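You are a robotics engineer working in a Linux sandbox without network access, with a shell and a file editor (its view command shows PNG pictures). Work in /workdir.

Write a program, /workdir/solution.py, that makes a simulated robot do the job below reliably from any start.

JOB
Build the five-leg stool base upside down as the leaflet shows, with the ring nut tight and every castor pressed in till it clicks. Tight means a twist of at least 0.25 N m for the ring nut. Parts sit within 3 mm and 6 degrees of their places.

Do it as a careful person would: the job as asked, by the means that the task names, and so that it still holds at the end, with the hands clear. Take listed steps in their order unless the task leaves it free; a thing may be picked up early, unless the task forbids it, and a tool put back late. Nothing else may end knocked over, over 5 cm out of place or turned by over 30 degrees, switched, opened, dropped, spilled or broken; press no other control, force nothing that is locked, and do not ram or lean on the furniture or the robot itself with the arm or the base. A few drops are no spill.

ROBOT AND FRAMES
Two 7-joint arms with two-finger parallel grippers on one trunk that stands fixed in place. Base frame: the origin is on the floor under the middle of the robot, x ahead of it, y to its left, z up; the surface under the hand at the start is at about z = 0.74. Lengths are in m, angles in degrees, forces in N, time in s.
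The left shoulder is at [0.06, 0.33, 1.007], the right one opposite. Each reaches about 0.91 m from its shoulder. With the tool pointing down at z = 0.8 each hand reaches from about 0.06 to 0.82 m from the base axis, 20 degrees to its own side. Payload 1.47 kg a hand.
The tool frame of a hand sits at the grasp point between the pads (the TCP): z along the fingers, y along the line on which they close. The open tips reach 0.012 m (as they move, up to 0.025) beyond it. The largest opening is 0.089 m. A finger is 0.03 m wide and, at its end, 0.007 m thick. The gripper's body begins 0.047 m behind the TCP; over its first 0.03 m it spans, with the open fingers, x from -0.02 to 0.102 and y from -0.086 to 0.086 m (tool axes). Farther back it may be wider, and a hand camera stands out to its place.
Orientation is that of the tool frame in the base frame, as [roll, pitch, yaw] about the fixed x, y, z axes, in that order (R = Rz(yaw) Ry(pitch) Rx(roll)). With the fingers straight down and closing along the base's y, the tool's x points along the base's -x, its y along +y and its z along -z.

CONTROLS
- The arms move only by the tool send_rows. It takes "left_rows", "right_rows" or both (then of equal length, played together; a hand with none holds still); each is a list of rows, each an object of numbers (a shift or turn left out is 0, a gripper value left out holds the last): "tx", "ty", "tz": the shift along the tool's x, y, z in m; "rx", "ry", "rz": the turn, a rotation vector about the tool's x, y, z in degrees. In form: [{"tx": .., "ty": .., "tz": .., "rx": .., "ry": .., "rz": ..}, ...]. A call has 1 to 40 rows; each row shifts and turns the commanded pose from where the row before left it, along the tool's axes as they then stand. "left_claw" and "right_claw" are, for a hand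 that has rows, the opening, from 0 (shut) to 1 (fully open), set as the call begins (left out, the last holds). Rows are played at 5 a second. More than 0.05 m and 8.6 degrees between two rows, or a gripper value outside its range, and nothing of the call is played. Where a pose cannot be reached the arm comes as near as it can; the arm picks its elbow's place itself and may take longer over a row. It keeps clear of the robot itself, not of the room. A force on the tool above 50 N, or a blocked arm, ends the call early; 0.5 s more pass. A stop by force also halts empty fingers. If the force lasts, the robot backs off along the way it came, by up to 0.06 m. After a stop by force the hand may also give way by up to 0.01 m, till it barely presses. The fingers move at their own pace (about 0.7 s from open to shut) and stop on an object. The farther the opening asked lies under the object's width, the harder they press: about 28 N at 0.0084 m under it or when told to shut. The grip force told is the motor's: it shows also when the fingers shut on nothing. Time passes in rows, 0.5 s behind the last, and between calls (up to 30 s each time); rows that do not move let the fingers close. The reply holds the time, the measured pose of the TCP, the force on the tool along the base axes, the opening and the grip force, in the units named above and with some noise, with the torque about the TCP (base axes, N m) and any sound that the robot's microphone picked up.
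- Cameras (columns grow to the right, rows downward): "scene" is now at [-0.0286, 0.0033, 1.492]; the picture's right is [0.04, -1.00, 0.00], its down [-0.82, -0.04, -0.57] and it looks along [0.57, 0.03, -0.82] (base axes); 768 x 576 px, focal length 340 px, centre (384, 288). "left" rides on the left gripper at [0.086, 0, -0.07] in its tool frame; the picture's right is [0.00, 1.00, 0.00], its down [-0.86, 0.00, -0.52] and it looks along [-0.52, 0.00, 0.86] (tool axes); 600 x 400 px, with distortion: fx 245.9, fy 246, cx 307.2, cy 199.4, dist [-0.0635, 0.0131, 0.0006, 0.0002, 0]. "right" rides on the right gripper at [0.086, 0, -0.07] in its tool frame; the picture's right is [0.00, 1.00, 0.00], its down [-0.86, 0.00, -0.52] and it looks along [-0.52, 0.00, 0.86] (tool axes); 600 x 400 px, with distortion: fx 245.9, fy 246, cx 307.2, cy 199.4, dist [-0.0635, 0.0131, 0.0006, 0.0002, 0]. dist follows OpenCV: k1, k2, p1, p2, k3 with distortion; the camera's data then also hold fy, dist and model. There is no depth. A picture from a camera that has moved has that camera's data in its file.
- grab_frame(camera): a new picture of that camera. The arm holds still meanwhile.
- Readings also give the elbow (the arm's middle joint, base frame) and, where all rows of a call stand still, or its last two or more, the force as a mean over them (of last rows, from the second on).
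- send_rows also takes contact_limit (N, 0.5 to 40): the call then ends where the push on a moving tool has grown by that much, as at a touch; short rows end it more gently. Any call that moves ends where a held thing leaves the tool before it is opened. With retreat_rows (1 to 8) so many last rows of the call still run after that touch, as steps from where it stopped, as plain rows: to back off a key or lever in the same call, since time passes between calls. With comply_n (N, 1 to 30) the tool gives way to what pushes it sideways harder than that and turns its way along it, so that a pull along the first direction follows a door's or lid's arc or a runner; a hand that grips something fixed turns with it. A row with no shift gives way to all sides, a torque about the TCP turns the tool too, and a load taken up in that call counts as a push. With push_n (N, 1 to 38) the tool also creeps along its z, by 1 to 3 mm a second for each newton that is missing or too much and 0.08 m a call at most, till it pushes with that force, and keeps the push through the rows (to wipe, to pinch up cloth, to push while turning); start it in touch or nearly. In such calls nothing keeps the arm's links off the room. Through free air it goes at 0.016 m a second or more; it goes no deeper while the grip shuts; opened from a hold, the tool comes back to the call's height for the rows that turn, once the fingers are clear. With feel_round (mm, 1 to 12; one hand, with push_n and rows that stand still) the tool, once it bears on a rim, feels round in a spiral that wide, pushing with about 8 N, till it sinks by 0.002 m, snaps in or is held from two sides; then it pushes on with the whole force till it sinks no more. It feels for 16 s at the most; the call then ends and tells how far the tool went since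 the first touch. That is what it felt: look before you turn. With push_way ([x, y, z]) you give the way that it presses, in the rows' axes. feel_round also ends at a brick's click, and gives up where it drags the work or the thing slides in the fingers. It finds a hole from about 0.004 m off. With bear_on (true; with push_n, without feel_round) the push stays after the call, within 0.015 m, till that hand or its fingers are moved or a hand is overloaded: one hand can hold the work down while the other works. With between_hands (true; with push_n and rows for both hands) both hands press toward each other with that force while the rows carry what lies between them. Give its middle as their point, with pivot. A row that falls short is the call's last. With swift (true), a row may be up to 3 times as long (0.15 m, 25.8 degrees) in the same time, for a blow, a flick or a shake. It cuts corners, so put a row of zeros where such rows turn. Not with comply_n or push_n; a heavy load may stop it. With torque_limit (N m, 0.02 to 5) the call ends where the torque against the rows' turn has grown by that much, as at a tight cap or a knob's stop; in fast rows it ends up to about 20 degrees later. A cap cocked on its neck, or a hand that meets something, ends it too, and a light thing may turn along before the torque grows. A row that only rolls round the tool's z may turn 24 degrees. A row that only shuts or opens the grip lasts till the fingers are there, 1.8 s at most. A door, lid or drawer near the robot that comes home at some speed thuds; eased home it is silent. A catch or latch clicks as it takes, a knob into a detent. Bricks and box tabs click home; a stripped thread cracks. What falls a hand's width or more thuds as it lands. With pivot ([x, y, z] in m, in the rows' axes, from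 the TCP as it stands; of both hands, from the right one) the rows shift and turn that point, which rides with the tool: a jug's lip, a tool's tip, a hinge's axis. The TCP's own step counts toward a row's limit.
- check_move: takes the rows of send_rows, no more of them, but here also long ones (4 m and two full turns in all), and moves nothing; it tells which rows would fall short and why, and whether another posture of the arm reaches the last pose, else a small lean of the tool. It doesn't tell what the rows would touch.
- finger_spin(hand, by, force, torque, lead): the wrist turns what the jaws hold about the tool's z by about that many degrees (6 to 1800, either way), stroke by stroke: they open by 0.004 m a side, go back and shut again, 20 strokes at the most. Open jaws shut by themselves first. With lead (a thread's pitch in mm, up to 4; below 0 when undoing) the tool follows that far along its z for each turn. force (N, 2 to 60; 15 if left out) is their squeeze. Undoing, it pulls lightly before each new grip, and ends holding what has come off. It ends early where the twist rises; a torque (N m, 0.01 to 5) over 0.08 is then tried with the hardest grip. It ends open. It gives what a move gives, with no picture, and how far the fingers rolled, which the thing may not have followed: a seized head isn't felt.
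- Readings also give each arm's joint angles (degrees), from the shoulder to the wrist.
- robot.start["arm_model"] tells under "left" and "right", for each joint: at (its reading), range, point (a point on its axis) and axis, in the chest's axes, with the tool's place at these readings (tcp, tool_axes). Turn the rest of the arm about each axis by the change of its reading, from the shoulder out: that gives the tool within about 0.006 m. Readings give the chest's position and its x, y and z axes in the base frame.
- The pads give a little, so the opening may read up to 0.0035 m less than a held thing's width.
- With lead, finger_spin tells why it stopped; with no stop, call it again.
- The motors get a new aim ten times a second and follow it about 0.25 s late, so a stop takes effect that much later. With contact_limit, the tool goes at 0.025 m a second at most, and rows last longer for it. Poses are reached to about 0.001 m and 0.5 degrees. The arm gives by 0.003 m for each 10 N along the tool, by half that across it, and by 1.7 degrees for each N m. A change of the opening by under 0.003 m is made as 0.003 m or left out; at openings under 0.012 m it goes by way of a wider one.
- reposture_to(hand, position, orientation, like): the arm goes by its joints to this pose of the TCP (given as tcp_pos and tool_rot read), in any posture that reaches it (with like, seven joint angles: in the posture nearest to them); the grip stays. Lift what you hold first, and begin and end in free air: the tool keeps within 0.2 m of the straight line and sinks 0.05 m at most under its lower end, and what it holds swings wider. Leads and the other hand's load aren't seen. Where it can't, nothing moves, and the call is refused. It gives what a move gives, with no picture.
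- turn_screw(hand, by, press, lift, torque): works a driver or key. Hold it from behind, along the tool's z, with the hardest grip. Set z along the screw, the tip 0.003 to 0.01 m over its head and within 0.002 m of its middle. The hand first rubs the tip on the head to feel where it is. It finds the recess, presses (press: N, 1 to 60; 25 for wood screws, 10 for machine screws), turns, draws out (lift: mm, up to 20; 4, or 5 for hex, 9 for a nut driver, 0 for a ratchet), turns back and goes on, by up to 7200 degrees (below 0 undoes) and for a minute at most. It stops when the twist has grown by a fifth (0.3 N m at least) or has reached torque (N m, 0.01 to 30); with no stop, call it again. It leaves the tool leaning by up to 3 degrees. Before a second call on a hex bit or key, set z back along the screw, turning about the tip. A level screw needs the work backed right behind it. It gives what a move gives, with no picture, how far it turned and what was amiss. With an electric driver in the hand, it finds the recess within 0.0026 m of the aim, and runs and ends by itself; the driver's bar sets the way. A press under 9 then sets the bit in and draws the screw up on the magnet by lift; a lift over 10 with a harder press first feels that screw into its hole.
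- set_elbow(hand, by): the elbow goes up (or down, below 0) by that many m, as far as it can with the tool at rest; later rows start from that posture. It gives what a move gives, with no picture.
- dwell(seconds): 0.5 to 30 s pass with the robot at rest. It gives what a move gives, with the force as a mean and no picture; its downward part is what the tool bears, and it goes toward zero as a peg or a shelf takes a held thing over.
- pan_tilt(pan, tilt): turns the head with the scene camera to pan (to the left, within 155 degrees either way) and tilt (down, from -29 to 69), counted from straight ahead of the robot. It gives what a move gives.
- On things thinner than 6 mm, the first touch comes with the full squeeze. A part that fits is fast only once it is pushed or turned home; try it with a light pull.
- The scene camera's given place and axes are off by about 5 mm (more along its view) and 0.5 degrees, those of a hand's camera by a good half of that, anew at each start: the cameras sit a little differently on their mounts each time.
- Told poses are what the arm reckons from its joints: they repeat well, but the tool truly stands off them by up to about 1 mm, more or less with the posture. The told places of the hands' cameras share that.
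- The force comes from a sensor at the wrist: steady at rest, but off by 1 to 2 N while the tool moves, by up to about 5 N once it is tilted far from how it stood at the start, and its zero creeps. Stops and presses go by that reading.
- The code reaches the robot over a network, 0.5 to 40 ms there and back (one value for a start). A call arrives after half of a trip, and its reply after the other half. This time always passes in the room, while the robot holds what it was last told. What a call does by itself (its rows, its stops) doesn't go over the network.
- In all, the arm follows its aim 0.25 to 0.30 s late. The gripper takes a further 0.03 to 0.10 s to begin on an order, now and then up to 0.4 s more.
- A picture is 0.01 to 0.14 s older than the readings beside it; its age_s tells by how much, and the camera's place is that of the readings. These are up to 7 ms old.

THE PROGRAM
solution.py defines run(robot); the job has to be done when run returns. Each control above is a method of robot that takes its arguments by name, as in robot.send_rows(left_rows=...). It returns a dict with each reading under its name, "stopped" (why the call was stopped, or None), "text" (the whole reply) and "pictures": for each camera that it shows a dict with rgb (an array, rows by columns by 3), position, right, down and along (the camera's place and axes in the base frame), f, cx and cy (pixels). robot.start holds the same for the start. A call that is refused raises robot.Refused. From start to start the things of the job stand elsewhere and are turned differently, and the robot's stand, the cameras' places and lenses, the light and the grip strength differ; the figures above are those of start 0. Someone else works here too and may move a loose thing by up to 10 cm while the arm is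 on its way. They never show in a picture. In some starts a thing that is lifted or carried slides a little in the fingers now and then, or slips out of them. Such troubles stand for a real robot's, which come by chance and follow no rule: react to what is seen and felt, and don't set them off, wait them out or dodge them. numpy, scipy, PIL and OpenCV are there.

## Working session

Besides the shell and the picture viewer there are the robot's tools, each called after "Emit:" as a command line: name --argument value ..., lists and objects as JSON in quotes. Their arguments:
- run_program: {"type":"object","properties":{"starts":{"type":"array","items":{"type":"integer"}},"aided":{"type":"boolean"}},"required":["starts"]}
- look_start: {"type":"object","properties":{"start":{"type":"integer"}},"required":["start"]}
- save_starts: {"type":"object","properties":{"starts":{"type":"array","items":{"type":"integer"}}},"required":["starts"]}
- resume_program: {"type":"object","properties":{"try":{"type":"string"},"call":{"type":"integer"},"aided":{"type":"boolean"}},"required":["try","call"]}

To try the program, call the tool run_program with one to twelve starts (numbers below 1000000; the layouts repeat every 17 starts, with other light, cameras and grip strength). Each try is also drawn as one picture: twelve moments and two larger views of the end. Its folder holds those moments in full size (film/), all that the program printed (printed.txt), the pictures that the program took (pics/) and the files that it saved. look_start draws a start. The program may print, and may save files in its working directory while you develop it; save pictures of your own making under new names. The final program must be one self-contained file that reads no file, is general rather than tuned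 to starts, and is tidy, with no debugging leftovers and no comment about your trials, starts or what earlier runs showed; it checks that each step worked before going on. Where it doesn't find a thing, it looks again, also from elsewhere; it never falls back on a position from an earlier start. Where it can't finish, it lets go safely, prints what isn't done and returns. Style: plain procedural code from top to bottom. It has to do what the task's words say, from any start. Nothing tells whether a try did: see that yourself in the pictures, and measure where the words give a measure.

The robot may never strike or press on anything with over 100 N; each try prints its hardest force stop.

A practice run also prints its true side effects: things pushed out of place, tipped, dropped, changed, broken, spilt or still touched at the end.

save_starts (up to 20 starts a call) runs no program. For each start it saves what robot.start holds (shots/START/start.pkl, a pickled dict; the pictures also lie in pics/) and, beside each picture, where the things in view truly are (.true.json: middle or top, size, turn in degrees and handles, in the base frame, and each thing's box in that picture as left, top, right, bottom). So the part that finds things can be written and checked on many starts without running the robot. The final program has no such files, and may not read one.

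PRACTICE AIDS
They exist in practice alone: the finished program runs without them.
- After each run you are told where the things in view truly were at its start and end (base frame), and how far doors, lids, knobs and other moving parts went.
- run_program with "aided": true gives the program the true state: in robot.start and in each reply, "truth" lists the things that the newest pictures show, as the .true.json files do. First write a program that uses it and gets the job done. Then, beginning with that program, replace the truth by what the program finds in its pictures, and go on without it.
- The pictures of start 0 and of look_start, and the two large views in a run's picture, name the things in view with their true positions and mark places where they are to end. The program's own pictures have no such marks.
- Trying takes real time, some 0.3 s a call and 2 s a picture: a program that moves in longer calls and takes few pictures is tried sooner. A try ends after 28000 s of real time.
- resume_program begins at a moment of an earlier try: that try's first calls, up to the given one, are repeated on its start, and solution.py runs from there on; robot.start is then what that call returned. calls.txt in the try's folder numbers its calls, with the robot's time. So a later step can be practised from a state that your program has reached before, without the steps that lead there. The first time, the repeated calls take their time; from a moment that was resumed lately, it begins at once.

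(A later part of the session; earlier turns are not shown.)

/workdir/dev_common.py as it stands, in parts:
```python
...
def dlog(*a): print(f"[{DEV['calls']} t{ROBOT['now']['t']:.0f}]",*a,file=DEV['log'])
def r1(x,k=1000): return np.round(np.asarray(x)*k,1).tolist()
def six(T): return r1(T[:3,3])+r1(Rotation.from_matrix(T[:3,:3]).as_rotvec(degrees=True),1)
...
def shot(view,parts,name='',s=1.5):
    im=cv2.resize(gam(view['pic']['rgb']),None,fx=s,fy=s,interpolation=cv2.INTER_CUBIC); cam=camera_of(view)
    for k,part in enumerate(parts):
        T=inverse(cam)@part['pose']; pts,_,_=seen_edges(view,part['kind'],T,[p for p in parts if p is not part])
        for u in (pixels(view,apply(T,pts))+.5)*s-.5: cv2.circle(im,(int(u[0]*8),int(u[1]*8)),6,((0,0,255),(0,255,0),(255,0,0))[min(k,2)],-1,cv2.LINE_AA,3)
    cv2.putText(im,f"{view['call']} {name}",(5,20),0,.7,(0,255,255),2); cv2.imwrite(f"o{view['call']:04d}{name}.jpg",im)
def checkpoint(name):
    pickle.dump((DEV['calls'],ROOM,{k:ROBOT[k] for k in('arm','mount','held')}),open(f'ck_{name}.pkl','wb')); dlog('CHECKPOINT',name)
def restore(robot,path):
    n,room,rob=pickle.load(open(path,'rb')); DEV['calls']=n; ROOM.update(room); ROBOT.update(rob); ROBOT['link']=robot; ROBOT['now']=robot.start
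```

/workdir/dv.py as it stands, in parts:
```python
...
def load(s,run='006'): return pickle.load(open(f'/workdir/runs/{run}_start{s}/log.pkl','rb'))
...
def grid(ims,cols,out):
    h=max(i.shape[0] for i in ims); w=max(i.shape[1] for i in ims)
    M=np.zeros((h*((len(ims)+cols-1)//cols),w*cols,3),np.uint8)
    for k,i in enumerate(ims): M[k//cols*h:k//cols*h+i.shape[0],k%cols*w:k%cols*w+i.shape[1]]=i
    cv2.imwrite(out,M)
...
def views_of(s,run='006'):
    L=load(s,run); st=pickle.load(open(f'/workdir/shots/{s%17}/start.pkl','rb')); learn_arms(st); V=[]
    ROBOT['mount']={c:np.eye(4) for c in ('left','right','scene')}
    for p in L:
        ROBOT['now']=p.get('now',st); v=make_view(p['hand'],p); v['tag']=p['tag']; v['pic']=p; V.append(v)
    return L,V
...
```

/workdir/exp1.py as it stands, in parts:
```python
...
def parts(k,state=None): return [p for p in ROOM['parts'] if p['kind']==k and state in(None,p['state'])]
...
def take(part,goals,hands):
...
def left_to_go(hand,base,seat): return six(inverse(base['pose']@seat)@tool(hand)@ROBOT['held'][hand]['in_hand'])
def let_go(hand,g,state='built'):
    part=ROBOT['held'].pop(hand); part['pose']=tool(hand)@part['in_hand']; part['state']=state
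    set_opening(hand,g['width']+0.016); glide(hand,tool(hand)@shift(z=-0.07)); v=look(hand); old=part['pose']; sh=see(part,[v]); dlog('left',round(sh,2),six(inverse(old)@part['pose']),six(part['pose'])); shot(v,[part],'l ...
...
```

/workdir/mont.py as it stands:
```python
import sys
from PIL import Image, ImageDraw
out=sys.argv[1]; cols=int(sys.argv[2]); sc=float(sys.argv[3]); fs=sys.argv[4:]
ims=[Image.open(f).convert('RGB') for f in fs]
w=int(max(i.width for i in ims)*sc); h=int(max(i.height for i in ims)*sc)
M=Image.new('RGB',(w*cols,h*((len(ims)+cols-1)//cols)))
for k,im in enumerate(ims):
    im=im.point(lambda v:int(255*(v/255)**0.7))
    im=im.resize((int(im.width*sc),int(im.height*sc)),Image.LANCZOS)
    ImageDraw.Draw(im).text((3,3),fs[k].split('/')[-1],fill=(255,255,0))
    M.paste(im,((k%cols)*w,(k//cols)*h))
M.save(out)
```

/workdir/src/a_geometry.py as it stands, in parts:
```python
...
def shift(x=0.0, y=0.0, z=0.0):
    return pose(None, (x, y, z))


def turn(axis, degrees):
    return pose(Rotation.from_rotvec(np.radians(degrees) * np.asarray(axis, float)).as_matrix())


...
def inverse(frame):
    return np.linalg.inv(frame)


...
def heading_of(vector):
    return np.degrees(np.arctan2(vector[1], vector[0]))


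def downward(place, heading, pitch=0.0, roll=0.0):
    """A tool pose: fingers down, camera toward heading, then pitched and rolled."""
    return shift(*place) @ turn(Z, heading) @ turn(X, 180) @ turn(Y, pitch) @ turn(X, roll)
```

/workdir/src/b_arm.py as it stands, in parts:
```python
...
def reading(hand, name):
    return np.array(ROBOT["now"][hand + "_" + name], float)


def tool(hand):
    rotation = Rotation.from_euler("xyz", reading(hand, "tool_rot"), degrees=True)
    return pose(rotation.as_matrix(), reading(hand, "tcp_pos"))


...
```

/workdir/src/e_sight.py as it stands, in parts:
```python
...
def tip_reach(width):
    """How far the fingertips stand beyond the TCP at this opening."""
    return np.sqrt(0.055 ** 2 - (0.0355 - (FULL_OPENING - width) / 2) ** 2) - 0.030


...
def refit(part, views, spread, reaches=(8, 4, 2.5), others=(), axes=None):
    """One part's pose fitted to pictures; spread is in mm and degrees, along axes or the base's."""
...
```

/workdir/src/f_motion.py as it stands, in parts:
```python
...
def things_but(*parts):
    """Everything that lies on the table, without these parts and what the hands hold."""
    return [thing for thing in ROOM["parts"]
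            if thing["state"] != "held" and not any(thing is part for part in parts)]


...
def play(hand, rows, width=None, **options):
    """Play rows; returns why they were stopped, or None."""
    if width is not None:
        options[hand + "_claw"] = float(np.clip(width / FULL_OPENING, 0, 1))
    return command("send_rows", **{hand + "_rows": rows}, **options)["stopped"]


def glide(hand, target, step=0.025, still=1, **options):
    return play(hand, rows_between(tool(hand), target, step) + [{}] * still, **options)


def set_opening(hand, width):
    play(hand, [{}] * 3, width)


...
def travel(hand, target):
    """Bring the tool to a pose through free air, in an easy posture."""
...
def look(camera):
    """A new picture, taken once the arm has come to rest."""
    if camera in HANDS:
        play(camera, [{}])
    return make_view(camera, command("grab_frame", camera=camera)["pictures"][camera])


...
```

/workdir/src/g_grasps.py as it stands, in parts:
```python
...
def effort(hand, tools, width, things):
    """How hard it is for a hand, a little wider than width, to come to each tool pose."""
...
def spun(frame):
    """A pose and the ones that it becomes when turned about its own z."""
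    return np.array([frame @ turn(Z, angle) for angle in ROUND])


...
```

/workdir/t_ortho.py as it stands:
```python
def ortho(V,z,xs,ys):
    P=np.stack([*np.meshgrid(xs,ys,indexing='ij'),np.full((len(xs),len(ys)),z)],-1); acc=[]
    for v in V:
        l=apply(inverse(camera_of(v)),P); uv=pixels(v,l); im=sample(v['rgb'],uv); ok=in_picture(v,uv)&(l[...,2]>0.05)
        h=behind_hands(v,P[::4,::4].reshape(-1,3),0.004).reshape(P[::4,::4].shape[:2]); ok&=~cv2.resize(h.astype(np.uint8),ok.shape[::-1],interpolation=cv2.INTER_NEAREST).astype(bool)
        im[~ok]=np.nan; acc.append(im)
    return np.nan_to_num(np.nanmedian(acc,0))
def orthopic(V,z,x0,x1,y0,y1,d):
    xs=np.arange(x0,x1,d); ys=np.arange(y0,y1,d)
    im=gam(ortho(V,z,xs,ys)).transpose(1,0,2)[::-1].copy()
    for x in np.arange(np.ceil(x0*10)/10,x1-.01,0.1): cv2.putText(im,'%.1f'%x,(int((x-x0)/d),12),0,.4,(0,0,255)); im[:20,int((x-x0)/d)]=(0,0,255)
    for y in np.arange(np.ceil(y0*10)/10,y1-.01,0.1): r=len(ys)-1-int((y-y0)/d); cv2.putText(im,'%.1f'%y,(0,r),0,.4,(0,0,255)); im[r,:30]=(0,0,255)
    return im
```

```bash
cd /workdir; cat runs/012_start1/dev.txt; python3 mont.py v/m.png 3 0.65 runs/012_start1/o*.jpg
```

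```text
[260 t355] plan insert right 2.73 [4.5, 7.8, 43.8, 76.4, -132.3, 20.5] cpu 0.8
[264 t360] seen 0.69 [0.3, 0.5, 1.0, -0.6, 0.0, -0.0]
[266 t364]     send_rows right {'contact_limit': 6} F [0.2, 0.4, 0.5] w 43.6 z 796.3 Tz 0.02 
[266 t364] miss [-0.7, -0.2, 0.1, 0.2, -0.1, -0.1]
[267 t365] closed 23.2 28.2 [-0.1  0.4  0.5]
[268 t367] lifted 23.2 [-0.3  0.2  0.8] [ 0.03 -0.05  0.04]
[270 t368] held 0.53 [0.9, 0.2, -0.7, 0.0, -0.2, 0.0]
[270 t368] goal cost 0.4965401346723219
[273 t370] over 0.47 0.42 hand [0.1, -1.9, 1.7, -1.0, 1.0, -0.0] base [-2.2, 0.5, -0.3, 0.3, -0.2, -0.1] off [0.3, -3.8, 61.5, -0.8, 1.0, 0.0]
[274 t372]   miss [-0.2, -0.1, -0.3, -0.1, 0.3, 0.0]
[276 t372] over 0.52 0.48 hand [0.2, 0.0, 1.0, 0.9, -0.6, 0.0] base [-0.1, 0.4, -0.7, -0.1, -0.4, -0.1] off [0.2, -0.5, 35.6, 1.1, -0.5, 0.1]
[277 t373]   miss [-0.4, -0.1, 0.6, -0.1, -0.1, -0.2]
[279 t374] over 0.50 0.50 hand [-0.1, 0.1, 0.7, -0.1, -0.1, 0.0] base [-1.3, -0.4, 2.4, 1.0, 1.2, 0.4] off [-0.2, -0.3, 32.9, -1.1, 1.0, -0.4]
[280 t375]   miss [1.0, 0.2, -0.6, 0.1, -0.1, -0.2]
[281 t376]     send_rows right {'contact_limit': 3} F [0.0, -0.4, 1.2] w 23.2 z 823.0 Tz -0.04 stopped in row 3 (right hand): the force on the tool changed by as much as was asked; the commanded pose now lies on the row's line, as far along as the tool got
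[281 t376] to go [0.4, -0.7, 31.0, 0.1, -0.1, 0.1]
[291 t388] trace [(823.0, [0.7, -0.4, 1.9], False), (820.8, [0.4, 0.1, -0.5], False), (819.7, [0.1, 0.2, -0.2], False), (819.7, [0.1, 0.8, -0.4], False), (818.5, [-1.0, 1.0, -0.2], False), (817.9, [-1.3, 1.4, 0.1], False), (816.9, [-2.2, 2.0, 0.6], False), (816.3, [-2.7, 1.8, 0.7], False), (815.3, [-2.6, 2.2, 0.7], False), (814.1, [-3.0, 1.6, 0.6], False)]
[291 t388] to go [-1.5, -1.9, 22.1, 0.4, -0.1, 0.3]
[295 t391] left 0.64 [0.7, 1.4, -1.7, -0.5, 0.4, -0.0] [651.2, -20.9, 772.6, 1.1, -0.4, 65.2]
[295 t391] rel [-0.8, -0.5, 20.4, -0.2, 0.3, 0.3]
[298 t397]     send_rows right {'contact_limit': 3} F [-0.1, 0.1, 0.4] w 0.0 z 811.3 Tz 0.01 stopped in row 10 (right hand): the force on the tool changed by as much as was asked; the commanded pose now lies on the row's line, as far along as the tool got
[298 t397] touch 787.0
[316 t418] trace [(811.3, [-0.5, -0.4, 2.3], False), (811.2, [-1.1, -0.8, 3.7], False), (811.2, [-1.9, -1.1, 5.3], False), (811.2, [-2.5, -0.6, 6.3], False), (811.2, [-3.2, -1.0, 7.9], False), (811.2, [-3.8, -1.3, 9.0], False), (811.2, [-4.7, -1.8, 10.6], False), (811.2, [-5.5, -2.0, 12.0], False), (811.2, [-4.1, -1.7, 12.7], False), (811.1, [-4.8, -2.2, 14.0], False), (811.1, [-5.4, -2.6, 15.3], False), (811.1, [-6.3, -3.1, 16.8], False), (811.1, [-7.0, -3.6, 18.3], False), (811.0, [-8.0, -4.0, 19.9], False), (811.0, [-8.4, -3.5, 21.0], False), (811.0, [-9.1, -3.7, 22.3], False), (811.0, [-9.9, -4.0, 23.7], False), (811.0, [-10.4, -4.6, 25.1], False)]
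[316 t418] pressed 786.7 [-10.4  -4.6  25.1]
[320 t422] 0.4997790937521607 0.7544983410669229 [0.1, -0.1, 4.6, 0.1, -0.0, -0.0]
```

View /workdir/v/m.png

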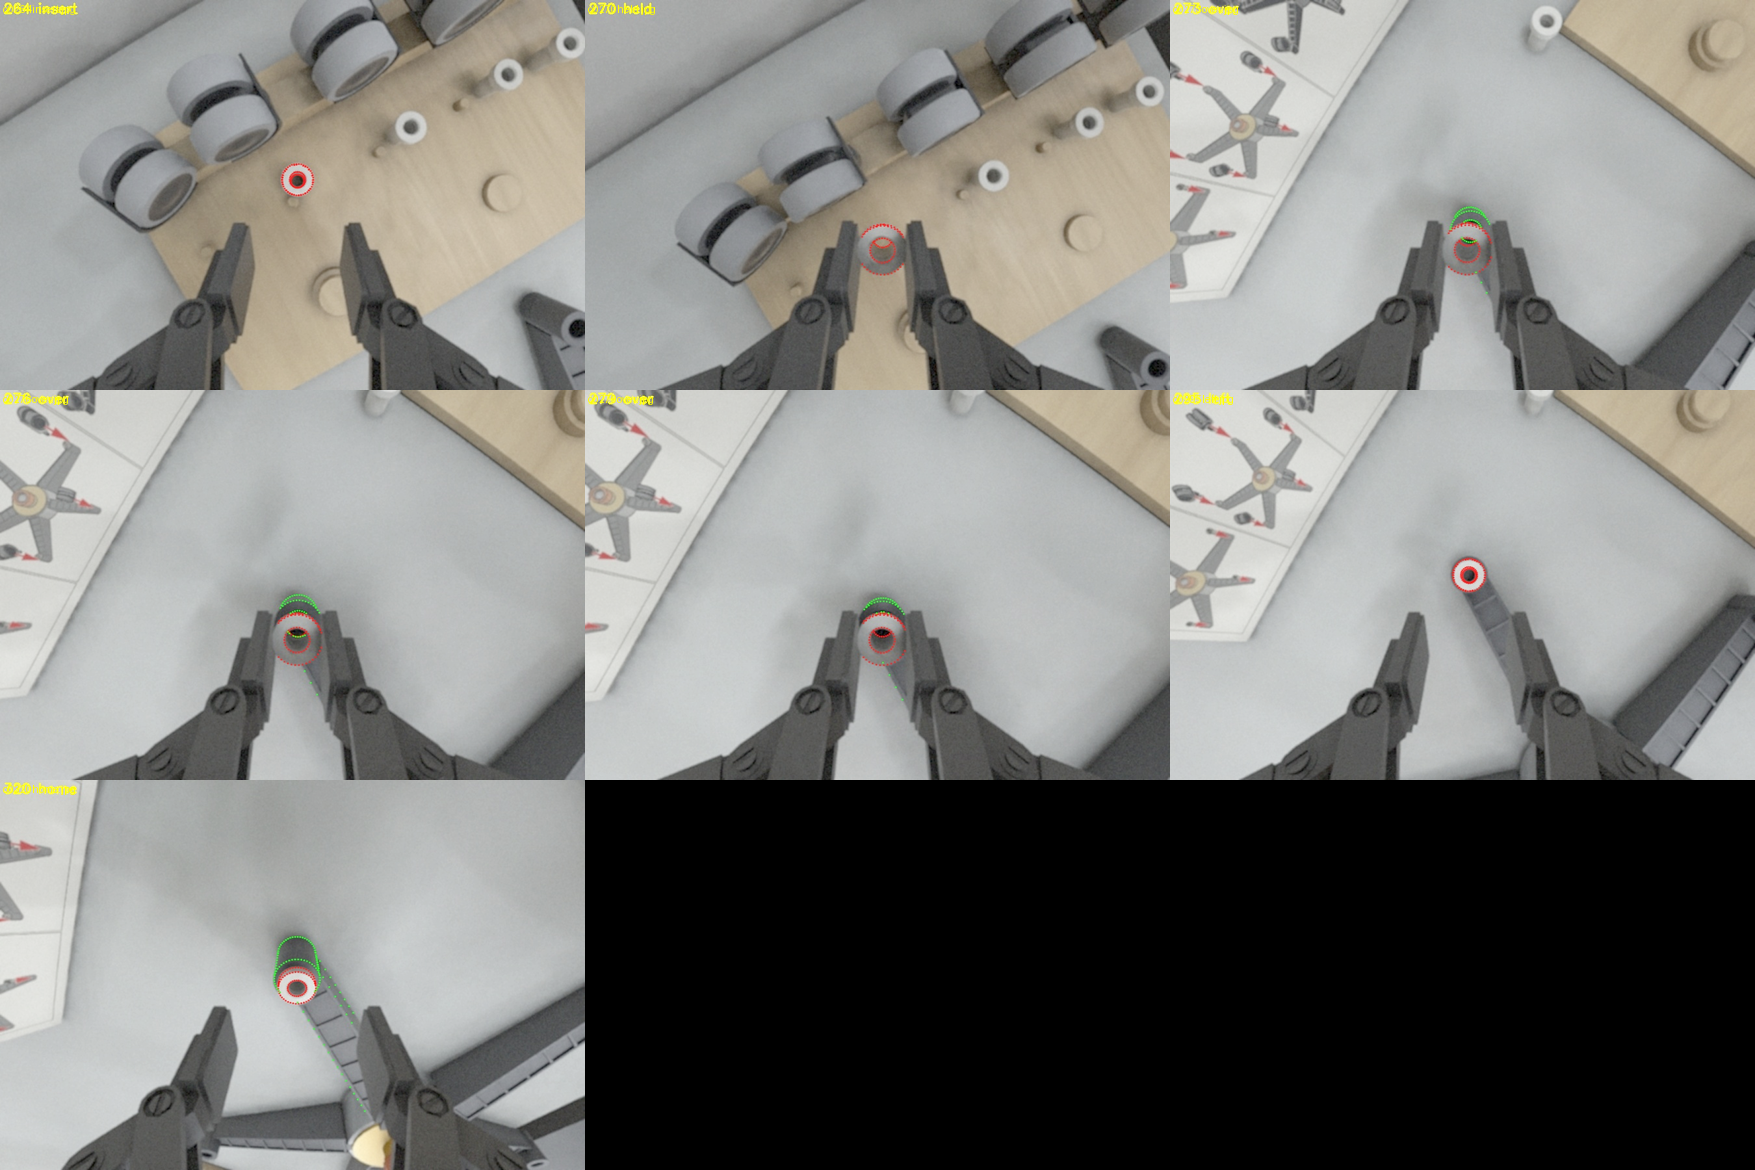

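```bash
cd /workdir; cat > exp3.py <<'EOF'
exec(open('/workdir/exp1.py').read())
def trace(hand,n,step,most=38):
    out=[]
    for j in range(n):
        play(hand,[{'tz':step}]+[{}]*2); F=reading(hand,'contact_force')
        txt=ROBOT['now']['text']
        out.append((r1(tool(hand)[2,3]),r1(F,1))+(('CLICK',) if 'click' in txt else ()))
        if abs(F[2])>most: break
    dlog('trace',out)
def above(hand,g,base,seats,heights):
    part=ROBOT['held'][hand]; b0=base['pose']; a0=inverse(g['pose'])
    c=effort(hand,shift(z=.01)@(base['pose']@seats)@inverse(part['in_hand']),g['width'],things_but(base)); seat=seats[c.argmin()]; dlog('goal cost',c.min())
    travel(hand,shift(z=heights[0])@base['pose']@seat@inverse(part['in_hand']))
    for h in heights[1:]:
        v=look(hand); base['pose']=b0; part['pose']=tool(hand)@a0
        f=refit(part,[v],(1.5,1.5,.5,1,1,1) if part['kind']=='insert' else (1.5,1.5,1,1.5,1.5,1),(12,6,3,2.5)); part['pose']=f['pose']; part['in_hand']=inverse(tool(hand))@f['pose']; s1=f['share']
        s2=see(base,[v],(2,2,.3,.05,.05,.3)); shot(v,[part,base],'over')
        dlog('over %.2f %.2f'%(s1,s2),'hand',six(inverse(a0)@part['in_hand']),'base',six(inverse(b0@seat)@base['pose']@seat),'off',six(inverse(base['pose']@seat)@part['pose']))
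        T=shift(z=h)@base['pose']@seat@inverse(part['in_hand']); glide(hand,T); dlog('  miss',six(inverse(T)@tool(hand)))
    return seat
def run(robot):
    restore(robot,'/workdir/runs/011_start1/ck_refit.pkl'); hub=parts('hub')[0]; hand='right'; legs=parts('leg'); ROOM['back']=0.76
    order=[legs[0],legs[4],legs[3]]
    for leg in legs: leg['pose']=shift(*leg['pose'][:2,3],.74)@turn(Z,heading_of(leg['pose'][:3,0]))
    for n,(ins,leg) in enumerate(zip(sorted(parts('insert'),key=lambda p:-p['pose'][0,3])[1:],order)):
        seats=spun(shift(0.2024,0,0.015))
        hand,g=take(ins,shift(z=.01)@leg['pose']@seats,('right',)); seat=above(hand,g,leg,seats,[0.05,0.033,0.031])
        glide(hand,shift(z=-0.021)@tool(hand),step=0.003,contact_limit=8,comply_n=2); dlog('to go',left_to_go(hand,leg,seat))
        let_go(hand,g); dlog('rel',six(inverse(leg['pose']@seat)@ins['pose']))
        set_opening(hand,0); top=leg['pose']@seat@shift(z=0.0311)
        T=downward(top[:3,3]+[0,0,tip_reach(0)+0.018],heading_of(tool(hand)[:3,0])); glide(hand,T)
        glide(hand,shift(z=-0.03)@tool(hand),step=0.004,contact_limit=12); dlog('touch',r1(tool(hand)[2,3]-tip_reach(0)))
        glide(hand,shift(z=0.05)@tool(hand)); ins['pose']=leg['pose']@seat
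    checkpoint('inserts')
    for n,(cas,leg) in enumerate(zip(sorted(parts('castor'),key=lambda p:-p['pose'][0,3]),order)):
        seats=np.array([shift(0.2024,0,0.019)])
        hand,g=take(cas,shift(z=.005)@leg['pose']@seats,('right',)); seat=above(hand,g,leg,seats,[0.06,0.035,0.033])
        glide(hand,shift(z=-0.04)@tool(hand),step=0.003,contact_limit=5); dlog('to go',left_to_go(hand,leg,seat))
        if n==0: trace(hand,30,0.0015)
        elif n==1: play(hand,[{}]*20,push_n=35)
        else: glide(hand,shift(z=-0.04)@tool(hand),step=0.003,contact_limit=35)
        dlog('to go',left_to_go(hand,leg,seat),reading(hand,'wrist_torque')); dlog(ROBOT['now']['text'])
        let_go(hand,g); dlog('rel',six(inverse(leg['pose']@seat)@cas['pose']))
    checkpoint('castors')
EOF
```

```text
(no output)
```

Emit:
resume_program --try "011_start1" --call 260

```text
start 1: the program ran to its end; ended at 584 s after 176 calls; force stops 0; side effects: none; picture: runs/013_start1/film.png
truly, at the start (base frame, m): slotted hub middle [0.469, 0.121, 0.777], turned 106.0 degrees; locking plate middle [0.565, -0.272, 0.768], turned -90.0 degrees; base leg middle [0.305, 0.474, 0.775], turned 64.0 degrees; socket insert middle [0.307, -0.358, 0.767], turned -90.0 degrees; base leg middle [0.403, 0.516, 0.775], turned 85.0 degrees; socket insert middle [0.365, -0.361, 0.767], turned 93.0 degrees; base leg middle [0.453, 0.433, 0.775], turned 89.0 degrees; socket insert middle [0.454, -0.363, 0.767], turned 111.0 degrees; base leg middle [0.569, 0.471, 0.775], turned -81.0 degrees; socket insert middle [0.547, -0.371, 0.767], turned -68.0 degrees; base leg middle [0.654, 0.496, 0.775], turned 85.0 degrees; socket insert middle [0.695, -0.19, 0.755], turned -134.0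 degrees; ring nut middle [0.35, -0.162, 0.749], turned 53.0 degrees; grey castor middle [0.311, -0.428, 0.796], turned 0.0 degrees; grey castor middle [0.395, -0.428, 0.796], turned 0.0 degrees; grey castor middle [0.479, -0.428, 0.796], turned 0.0 degrees
truly, at the end (base frame, m): slotted hub middle [0.439, 0.08, 0.777], turned 27.0 degrees; locking plate middle [0.44, 0.079, 0.794], turned -152.0 degrees; base leg middle [0.299, 0.055, 0.763], turned -170.0 degrees; base leg middle [0.567, 0.018, 0.763], turned -25.0 degrees; socket insert middle [0.207, 0.038, 0.771], turned 160.0 degrees; base leg middle [0.538, 0.182, 0.763], turned 46.0 degrees; base leg middle [0.373, 0.205, 0.763], turned 118.0 degrees; socket insert middle [0.651, -0.021, 0.771], turned -55.0 degrees; base leg middle [0.421, -0.061, 0.763], turned -97.0 degrees; socket insert middle [0.695, -0.19, 0.755], turned -134.0 degrees; ring nut middle [0.439, 0.08, 0.811], turned 42.0 degrees; grey castor middle [0.191, 0.035, 0.805], turned -169.0 degrees; grey castor middle [0.408, -0.17, 0.805], turned -97.0 degrees; grey castor middle [0.679, -0.031, 0.771], turned 143.0 degrees; grey castor middle [0.563, -0.428, 0.796], turned 0.0 degrees; grey castor middle [0.637, -0.42, 0.791], turned -155.0 degrees
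```

```bash
cd /workdir; cut -c1-900 runs/013_start1/dev.txt | grep -v "miss\|lifted\|goal cost"; python3 mont.py v/m.png 4 0.5 $(ls runs/013_start1/o*.jpg | tail -16)
```

```text
[260 t355] plan insert right 0.04 [0.0, -0.0, 46.2, 109.6, -142.8, -0.0] cpu 0.3
[264 t361] seen 0.6 [0.4, 0.7, 0.5, -0.0, -0.7, -0.0]
[266 t365]     send_rows right {'contact_limit': 6} F [0.0, 0.2, 0.2] w 43.6 z 798.9 Tz 0.0 
[267 t366] closed 23.2 27.4 [-0.3  0.   0.2]
[270 t369] held 0.54 [0.3, -0.6, -0.5, -0.5, -0.9, -0.0]
[273 t372] over 0.57 0.64 hand [0.3, 0.4, 0.4, 0.0, 0.5, -0.0] base [-1.6, 2.0, -0.1, -0.0, -0.0, 0.1] off [1.9, -1.8, 50.1, -1.2, 0.3, -0.1]
[276 t374] over 0.57 0.56 hand [0.5, 0.1, 0.4, -0.2, 0.5, -0.0] base [-1.3, 2.1, -0.1, -0.0, -0.0, 0.1] off [-0.2, -1.0, 32.9, -0.2, -0.1, -0.1]
[278 t377]     send_rows right {'contact_limit': 8, 'comply_n': 2} F [0.3, -0.1, 0.0] w 23.2 z 810.3 Tz -0.01 
[278 t377] to go [-0.1, 0.5, 9.6, 0.3, -0.1, 0.4]
[282 t380] left 0.72 [-1.0, -4.1, -1.3, -0.1, -0.0, 0.0] [652.0, -23.8, 763.1, 0.2, -0.1, 20.3]
[282 t380] rel [-1.1, -3.6, 8.3, 0.2, -0.1, 0.4]
[285 t386]     send_rows right {'contact_limit': 12} F [-0.4, -0.1, 0.4] w 0.0 z 811.2 Tz 0.0 stopped in row 8 (right hand): the force on the tool changed by as much as was asked; the commanded pose now lies on the row's line, as far along as the tool got
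[285 t386] touch 786.9
[286 t387] plan insert right 0.01 [-0.0, -0.0, 46.2, 109.6, 142.8, 0.0] cpu 0.2
[290 t395] seen 0.69 [-0.0, 0.1, 0.6, -0.9, -0.1, 0.0]
[292 t399]     send_rows right {'contact_limit': 6} F [0.0, 0.0, -0.2] w 42.8 z 798.9 Tz 0.0 
[293 t400] closed 23.2 28.4 [-0.1  0.1 -0.3]
[296 t403] held 0.5 [0.1, 0.5, -1.0, -0.0, -0.0, 0.0]
[299 t407] over 0.54 0.61 hand [0.8, -0.5, 0.4, 0.1, 0.3, -0.0] base [-0.1, 0.6, -0.0, -0.0, -0.0, -0.1] off [0.8, -1.1, 50.0, -0.2, 0.2, 0.2]
[302 t408] over 0.55 0.58 hand [0.6, -0.1, 0.3, 0.3, 0.2, -0.0] base [0.2, 0.4, 0.0, -0.0, -0.0, -0.1] off [-0.8, 0.4, 32.7, 0.6, 0.0, 0.1]
[304 t412]     send_rows right {'contact_limit': 8, 'comply_n': 2} F [-0.2, -0.2, -0.2] w 23.2 z 811.1 Tz 0.0 
[304 t412] to go [0.3, 0.1, 10.2, 0.1, 0.1, -0.4]
[308 t415] left 0.7 [-1.4, 4.1, -1.3, -0.0, -0.0, 0.0] [406.1, -148.8, 763.9, -0.0, 0.0, 22.4]
[308 t415] rel [-1.0, 4.2, 8.9, 0.0, 0.0, -0.4]
[311 t420]     send_rows right {'contact_limit': 12} F [-0.3, -0.2, 0.7] w 0.0 z 811.3 Tz 0.01 stopped in row 8 (right hand): the force on the tool changed by as much as was asked; the commanded pose now lies on the row's line, as far along as the tool got
[311 t420] touch 787.0
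[312 t422] plan insert right 0.63 [-0.0, 0.0, 46.2, 142.8, 109.6, 0.0] cpu 0.3
[316 t426] seen 0.63 [-0.0, 0.8, 0.7, -0.4, -0.0, 0.0]
[318 t429]     send_rows right {'contact_limit': 6} F [-0.2, 0.2, 0.0] w 42.8 z 798.7 Tz -0.01 
[319 t431] closed 23.6 27.8 [-0.7  0.2 -0.1]
[322 t434] held 0.52 [-0.8, 0.2, -1.5, 0.3, -0.1, 0.0]
[325 t437] over 0.53 0.53 hand [0.3, -2.0, 0.6, 0.1, -0.1, -0.0] base [1.8, -3.5, 0.0, -0.0, -0.0, 0.2] off [-0.9, 2.2, 49.2, 0.4, -0.4, -0.2]
[328 t438] over 0.52 0.53 hand [0.7, -1.8, 0.6, 0.3, -0.2, -0.0] base [1.6, -3.5, 0.0, -0.0, 0.0, 0.2] off [0.0, 0.1, 32.5, -0.1, -0.2, -0.2]
[330 t442]     send_rows right {'contact_limit': 8, 'comply_n': 2} F [-0.3, -0.1, 0.1] w 23.6 z 811.4 Tz -0.01 
[330 t442] to go [-0.3, -0.1, 10.8, 0.1, 0.4, 0.2]
[334 t446] left 0.69 [1.4, 5.0, -1.4, -0.2, -0.0, 0.0] [205.1, 41.4, 764.4, -0.3, 0.3, 71.1]
[334 t446] rel [1.1, 4.9, 9.4, -0.1, 0.4, 0.2]
[337 t451]     send_rows right {'contact_limit': 12} F [-0.2, -0.3, 0.7] w 0.0 z 811.4 Tz 0.0 stopped in row 8 (right hand): the force on the tool changed by as much as was asked; the commanded pose now lies on the row's line, as far along as the tool got
[337 t451] touch 787.1
[338 t452] CHECKPOINT inserts
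[338 t452] plan castor right 1.4 [11.1, -0.0, 69.7, 0.0, 165.0, 0.0] cpu 0.0
[342 t460] seen 0.47 [-0.7, -0.0, 1.7, -0.6, 1.6, 0.2]
[344 t464]     send_rows right {'contact_limit': 6} F [-0.1, 0.3, -0.3] w 67.2 z 825.9 Tz -0.02 
[345 t465] closed 48.4 27.6 [-0.6  0.7  2.6]
[348 t468] held 0.52 [1.0, 1.0, 0.2, 1.2, -0.8, -0.9]
[351 t475] over 0.50 0.63 hand [0.3, -1.2, -0.9, -1.5, -1.1, 0.1] base [1.1, -1.1, 0.1, -0.0, -0.0, -0.0] off [-1.4, 1.0, 59.4, -0.0, -0.2, -0.4]
[354 t476] over 0.45 0.61 hand [-1.6, -0.5, -0.2, -1.3, 1.0, -0.0] base [1.5, -0.8, 0.1, -0.0, -0.0, 0.0] off [-1.6, -0.1, 36.2, 0.1, 1.9, -0.5]
[356 t479]     send_rows right {'contact_limit': 5} F [-0.4, 0.3, -0.1] w 48.4 z 858.6 Tz -0.02 stopped in row 4 (right hand): the force on the tool changed by as much as was asked; the commanded pose now lies on the row's line, as far along as the tool got
[356 t479] to go [0.6, 1.0, 29.5, 0.0, -0.1, 0.2]
[386 t514] trace [(858.7, [-0.4, 1.1, 1.5]), (858.6, [-1.4, 0.3, 4.3]), (858.6, [-1.8, -0.1, 5.7]), (858.7, [-2.2, -0.2, 7.0]), (858.6, [-3.1, -0.3, 9.3]), (858.5, [-3.5, -0.5, 10.8]), (858.5, [-4.5, -1.3, 13.6]), (858.4, [-4.7, -1.5, 14.6]), (858.1, [-4.6, -1.6, 15.4]), (857.4, [-4.2, -2.2, 16.5]), (856.7, [-3.2, -2.0, 17.0]), (856.1, [-3.1, -2.5, 17.3]), (855.1, [-1.8, -2.5, 17.4]), (854.8, [-0.6, -2.6, 18.0]), (854.0, [-0.6, -2.8, 18.0]), (853.0, [0.2, -2.4, 18.7]), (852.1, [1.8, -2.0, 19.1]), (851.0, [1.7, -2.4, 19.1]), (849.8, [2.7, -1.9, 18.9]), (847.9, [5.0, -1.7, 18.5]), (846.8, [3.9, -2.4, 18.7]), (844.8, [4.8, -1.6, 18.5]), (834.5, [0.7, -2.6, 10.5]), (834.5, [-0.1, -3.1, 11.8]), (834.4, [-1.0, -2.9, 14.2]), (833.9, [-0.8, -3.0, 14.9]), (833.4, [0.1, -2.8, 15.7]), (832.8, [-0.2, -3.3, 16.7]), (832.0, [0.0, -3.4, 17.6]), (831.0, [-0.1, -3.2, 17.4])]
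[386 t514] to go [18.1, 1.7, 1.9, 0.5, -0.3, 0.2] [-0.12  0.24  0.07]
[386 t514] t: 513.9
left_tcp_pos: [0.4197, 0.5199, 1.0605]
left_tool_rot: [-179.9, -0.1, 9.9]
left_contact_force: [0.5, 0.0, 0.0]
left_mean force: [0.23, 0.21, 0.0]
left_wrist_torque: [0.0, 0.07, 0.01]
left_gripper_width: 0.0492
left_finger_force: 0.0
left_joint angles: [-28.7, -14.1, 0.8, 116.3, 0.1, 77.7, -18.0]
left_elbow: [0.042, 0.3201, 1.304]
right_tcp_pos: [0.6793, -0.0338, 0.831]
right_tool_rot: [178.1, 16.3, 154.7]
right_contact_force: [-0.1, -3.2, 17.4]
right_mean force: [-0.55, -3.19, 17.72]
right_wrist_torque: [-0.12, 0.24, 0.07]
right_gripper_width: 0.048
right_finger_force: 27.2
right_joint angles: [28.1, 43.1, 0.6, 81.2, -17.3, 45.7, -115.5]
right_elbow: [0.27, -0.2171, 1.185]
right joints allow a turn about the tool's z of: [330.0, -70.0]
chest position: [-0.0003, -0.0002, 1.0069]
chest axes: [[1.0, 0.0, 0.0004], [0.0, 1.0, 0.0001], [-0.0004, -0.0001, 1.0]]
head pan, tilt: [5.0, 56.5]
[390 t519] left 0.4 [5.6, 0.7, 2.9, 1.8, 0.4, -0.5] [675.3, -29.3, 763.8, 2.2, -0.5, -25.3]
[390 t519] rel [23.7, 2.5, 4.8, 2.3, 0.0, -0.3]
[390 t519] plan castor right 1.11 [14.0, -0.0, 70.0, 0.0, 180.0, 0.0] cpu 0.0
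[394 t527] seen 0.58 [0.4, 0.3, 0.6, -0.2, 0.5, 0.5]
[396 t531]     send_rows right {'contact_limit': 6} F [0.0, 0.1, -0.4] w 67.2 z 825.6 Tz 0.0 
[397 t532] closed 48.0 27.2 [-0.2 -0.1  0.1]
[400 t535] held 0.55 [0.7, 0.7, -0.8, 0.2, -0.3, -0.2]
[403 t540] over 0.48 0.59 hand [-1.6, 0.2, 0.3, -0.1, -0.4, 0.2] base [-0.9, 0.0, 0.0, 0.0, 0.0, 0.1] off [-0.1, -0.1, 59.9, 0.1, 0.1, -0.3]
[406 t542] over 0.51 0.47 hand [-2.0, -0.3, 0.4, -0.4, -0.1, 0.2] base [2.5, -0.3, 0.0, -0.0, 0.0, -0.0] off [-3.4, -0.5, 34.8, -0.1, -0.1, 0.3]
[408 t544]     send_rows right {'contact_limit': 5} F [-0.1, 0.4, -0.3] w 48.0 z 857.9 Tz -0.01 stopped in row 3 (right hand): the force on the tool changed by as much as was asked; the commanded pose now lies on the row's line, as far along as the tool got
[408 t544] to go [-0.6, 0.3, 29.3, -0.0, 0.0, -0.2]
[409 t549]     send_rows right {'push_n': 35} F [-8.8, -1.4, 31.4] w 48.0 z 826.4 Tz 0.14 heard: snap
[409 t549] to go [-4.6, 2.4, -2.0, -0.0, 0.7, 0.3] [0.02 0.44 0.14]
[409 t549] t: 549.1
left_tcp_pos: [0.4195, 0.52, 1.0606]
left_tool_rot: [-179.9, -0.1, 9.9]
left_contact_force: [0.2, -0.1, -0.2]
left_mean force: [0.29, -0.11, -0.12]
left_wrist_torque: [0.02, 0.02, 0.01]
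left_gripper_width: 0.0492
left_finger_force: 0.1
left_joint angles: [-28.7, -14.1, 0.8, 116.3, 0.1, 77.7, -18.0]
left_elbow: [0.042, 0.3201, 1.304]
right_tcp_pos: [0.4088, -0.1673, 0.8264]
right_tool_rot: [179.6, -0.8, 82.9]
right_contact_force: [-8.8, -1.4, 31.4]
right_mean force: [-7.49, -0.88, 23.97]
right_wrist_torque: [0.02, 0.44, 0.14]
right_gripper_width: 0.048
right_finger_force: 27.8
right_joint angles: [24.2, -2.3, 0.6, 146.0, 0.9, 35.6, -58.8]
right_elbow: [0.097, -0.313, 1.3019]
right joints allow a turn about the tool's z of: [230.0, -110.0]
chest position: [-0.0006, 0.0001, 1.0072]
chest axes: [[1.0, 0.0, 0.0006], [0.0, 1.0, -0.0001], [-0.0006, 0.0001, 1.0]]
head pan, tilt: [5.0, 56.5]
heard: snap
[413 t554] left 0.51 [1.3, -0.0, 6.5, 0.4, -0.0, 0.4] [410.9, -151.8, 763.6, 0.9, 0.2, -96.5]
[413 t554] rel [-3.3, 2.4, 4.5, 0.4, 0.7, 0.7]
[413 t554] plan castor right 1.05 [14.0, -0.0, 70.0, 0.0, 180.0, 0.0] cpu 0.0
[417 t560] seen 0.59 [0.6, 0.1, 0.8, -0.2, 0.3, 0.4]
[419 t564]     send_rows right {'contact_limit': 6} F [-0.1, 0.1, -0.5] w 67.2 z 825.2 Tz 0.0 
[420 t566] closed 48.0 27.7 [ 0.2  0.2 -0.1]
[423 t568] held 0.55 [-0.6, 0.9, -0.3, 0.7, 0.4, -0.1]
[426 t572] over 0.50 0.42 hand [-0.8, -1.9, 1.1, -0.7, -0.1, 0.4] base [0.4, -1.2, 0.0, -0.0, -0.0, -0.2] off [-1.3, -0.1, 60.2, 0.1, -0.4, 0.3]
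[429 t574] over 0.48 0.32 hand [-1.3, -1.1, 1.3, -0.4, 0.3, 0.4] base [4.0, 0.2, -0.0, -0.0, 0.0, 0.3] off [-4.2, -1.4, 35.7, 0.1, 0.4, -0.6]
[431 t576]     send_rows right {'contact_limit': 5} F [0.3, 0.4, -0.4] w 48.0 z 858.0 Tz -0.01 stopped in row 3 (right hand): the force on the tool changed by as much as was asked; the commanded pose now lies on the row's line, as far along as the tool got
[431 t576] to go [-0.3, 0.3, 30.2, -0.0, -0.0, -0.1]
[432 t580]     send_rows right {'contact_limit': 35} F [0.5, -9.7, 30.7] w 48.0 z 832.6 Tz -0.15 heard: snap
[432 t580] to go [-3.1, -1.5, 4.8, 0.1, -0.0, -0.1] [-0.4   0.08 -0.15]
[432 t580] t: 580.0
left_tcp_pos: [0.4198, 0.5197, 1.0607]
left_tool_rot: [-179.9, -0.1, 9.9]
left_contact_force: [0.2, 0.1, -0.3]
left_wrist_torque: [-0.01, 0.03, 0.0]
left_gripper_width: 0.0492
left_finger_force: 0.2
left_joint angles: [-28.7, -14.1, 0.8, 116.3, 0.1, 77.7, -18.0]
left_elbow: [0.042, 0.3201, 1.304]
right_tcp_pos: [0.1938, 0.0366, 0.8326]
right_tool_rot: [179.5, 0.3, 10.7]
right_contact_force: [0.5, -9.7, 30.7]
right_wrist_torque: [-0.4, 0.08, -0.15]
right_gripper_width: 0.048
right_finger_force: 27.6
right_joint angles: [70.7, -1.6, -0.7, 143.4, -0.1, 38.8, 59.3]
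right_elbow: [0.0751, -0.2881, 1.3008]
right joints allow a turn about the tool's z of: [110.0, -230.0]
chest position: [-0.0004, 0.0, 1.007]
chest axes: [[1.0, 0.0, 0.0002], [0.0, 1.0, 0.0003], [-0.0002, -0.0003, 1.0]]
head pan, tilt: [5.0, 56.5]
heard: snap
[436 t584] left 0.57 [-0.3, 1.5, 1.3, 0.8, 0.3, -0.2] [208.9, 38.5, 765.1, 0.4, -1.3, -169.1]
[436 t584] rel [-3.4, 0.0, 6.1, 0.9, 0.2, -0.3]
[436 t584] CHECKPOINT castors
```

View /workdir/v/m.png

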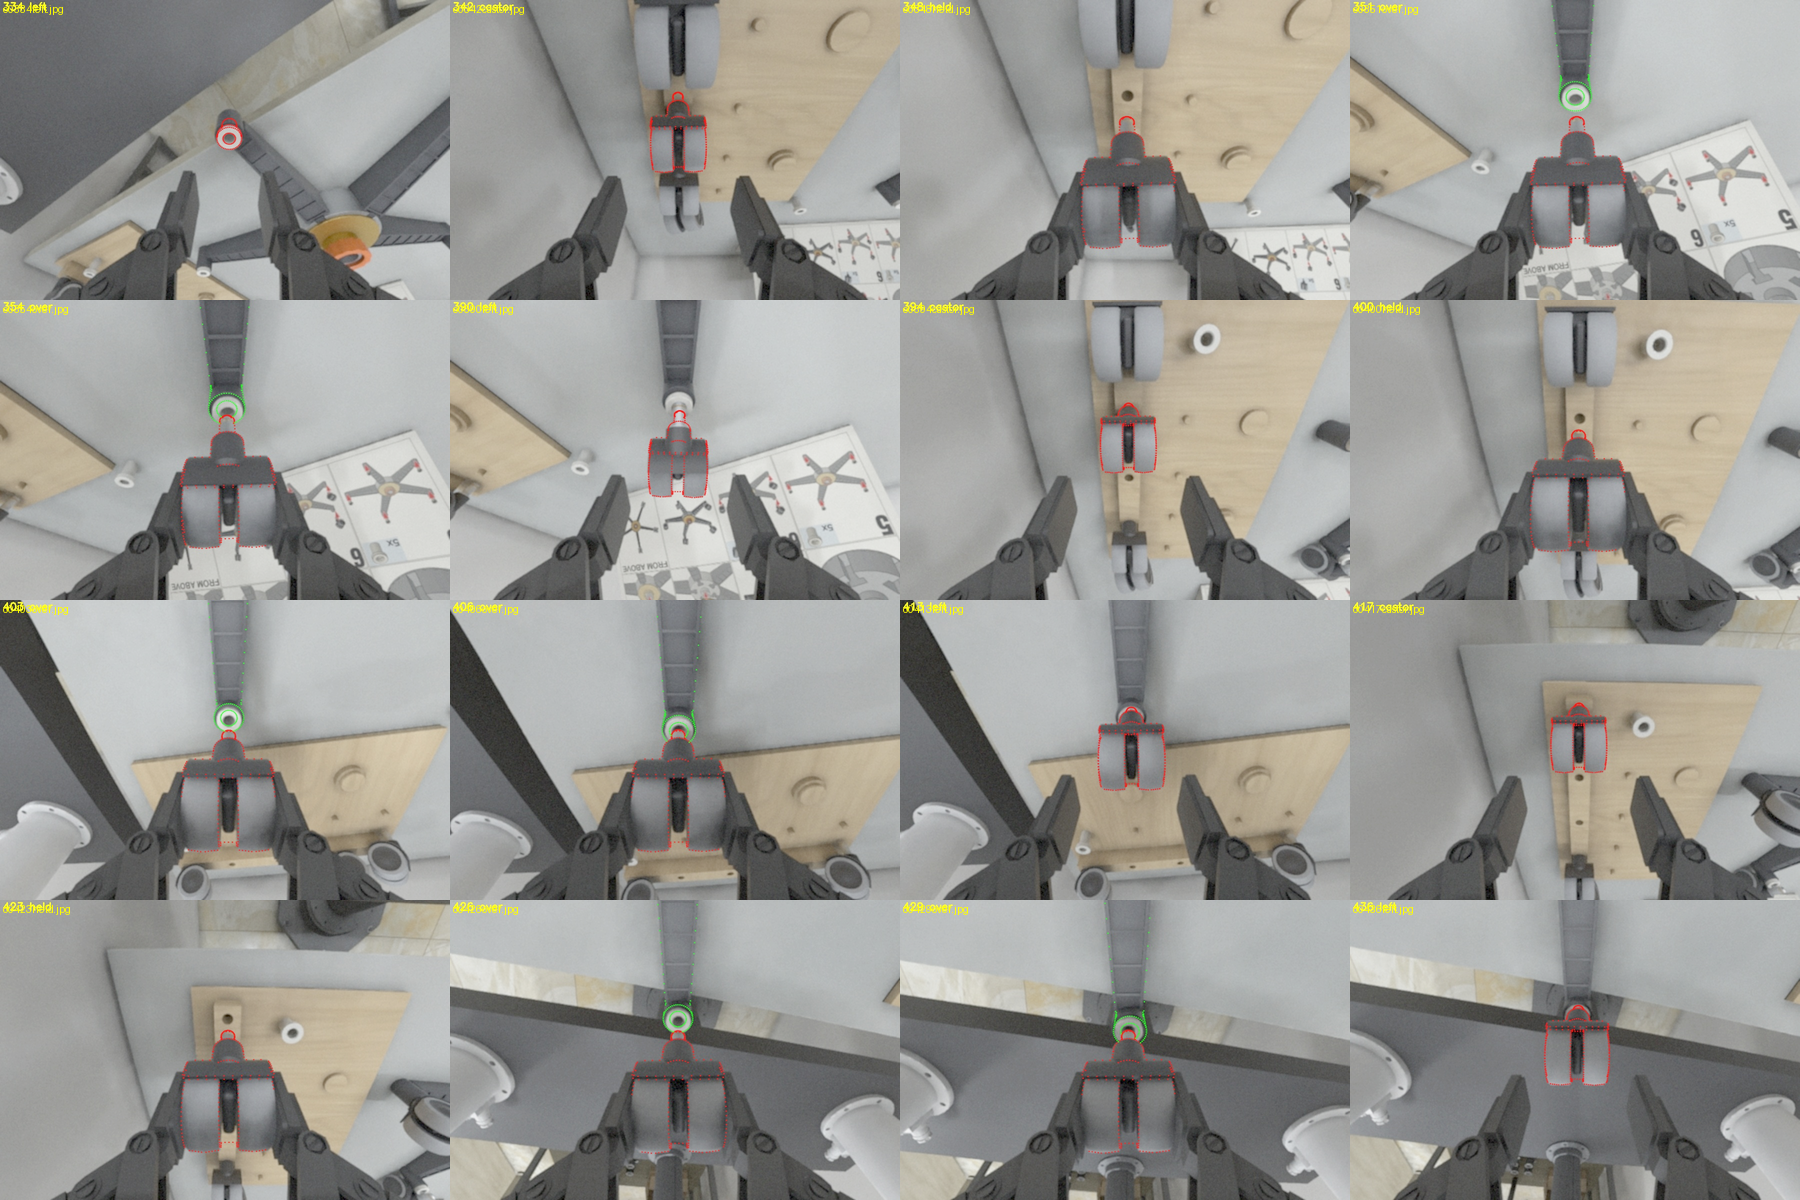

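```bash
cd /workdir
cat > t3.py <<'EOF'
exec(open('dv.py').read()); exec(open('t_ortho.py').read())
CAL=pickle.load(open('cal.pkl','rb')); ims=[]
for s in map(int,sys.argv[1:]):
    L,V=views_of(s); ROBOT['mount'].update(CAL.get(s,{}))
    V=[v for v in V if v['tag']=='survey' and v['camera']!='scene']
    im=orthopic(V,0.765,0.15,1.0,-0.66,0.8,0.002); cv2.putText(im,str(s),(380,30),0,.8,(0,255,255),2); ims.append(im)
grid(ims,4,'v/m.png')
EOF
python3 t3.py 0 2 3 5 7 8 12 14
```

```text
Traceback (most recent call last):
  File "/workdir/t3.py", line 4, in <module>
    L,V=views_of(s); ROBOT['mount'].update(CAL.get(s,{}))
                     ~~~~~~~~~~~~~~~~~~~~~^^^^^^^^^^^^^^^
ValueError: dictionary update sequence element #1 has length 3; 2 is required
```

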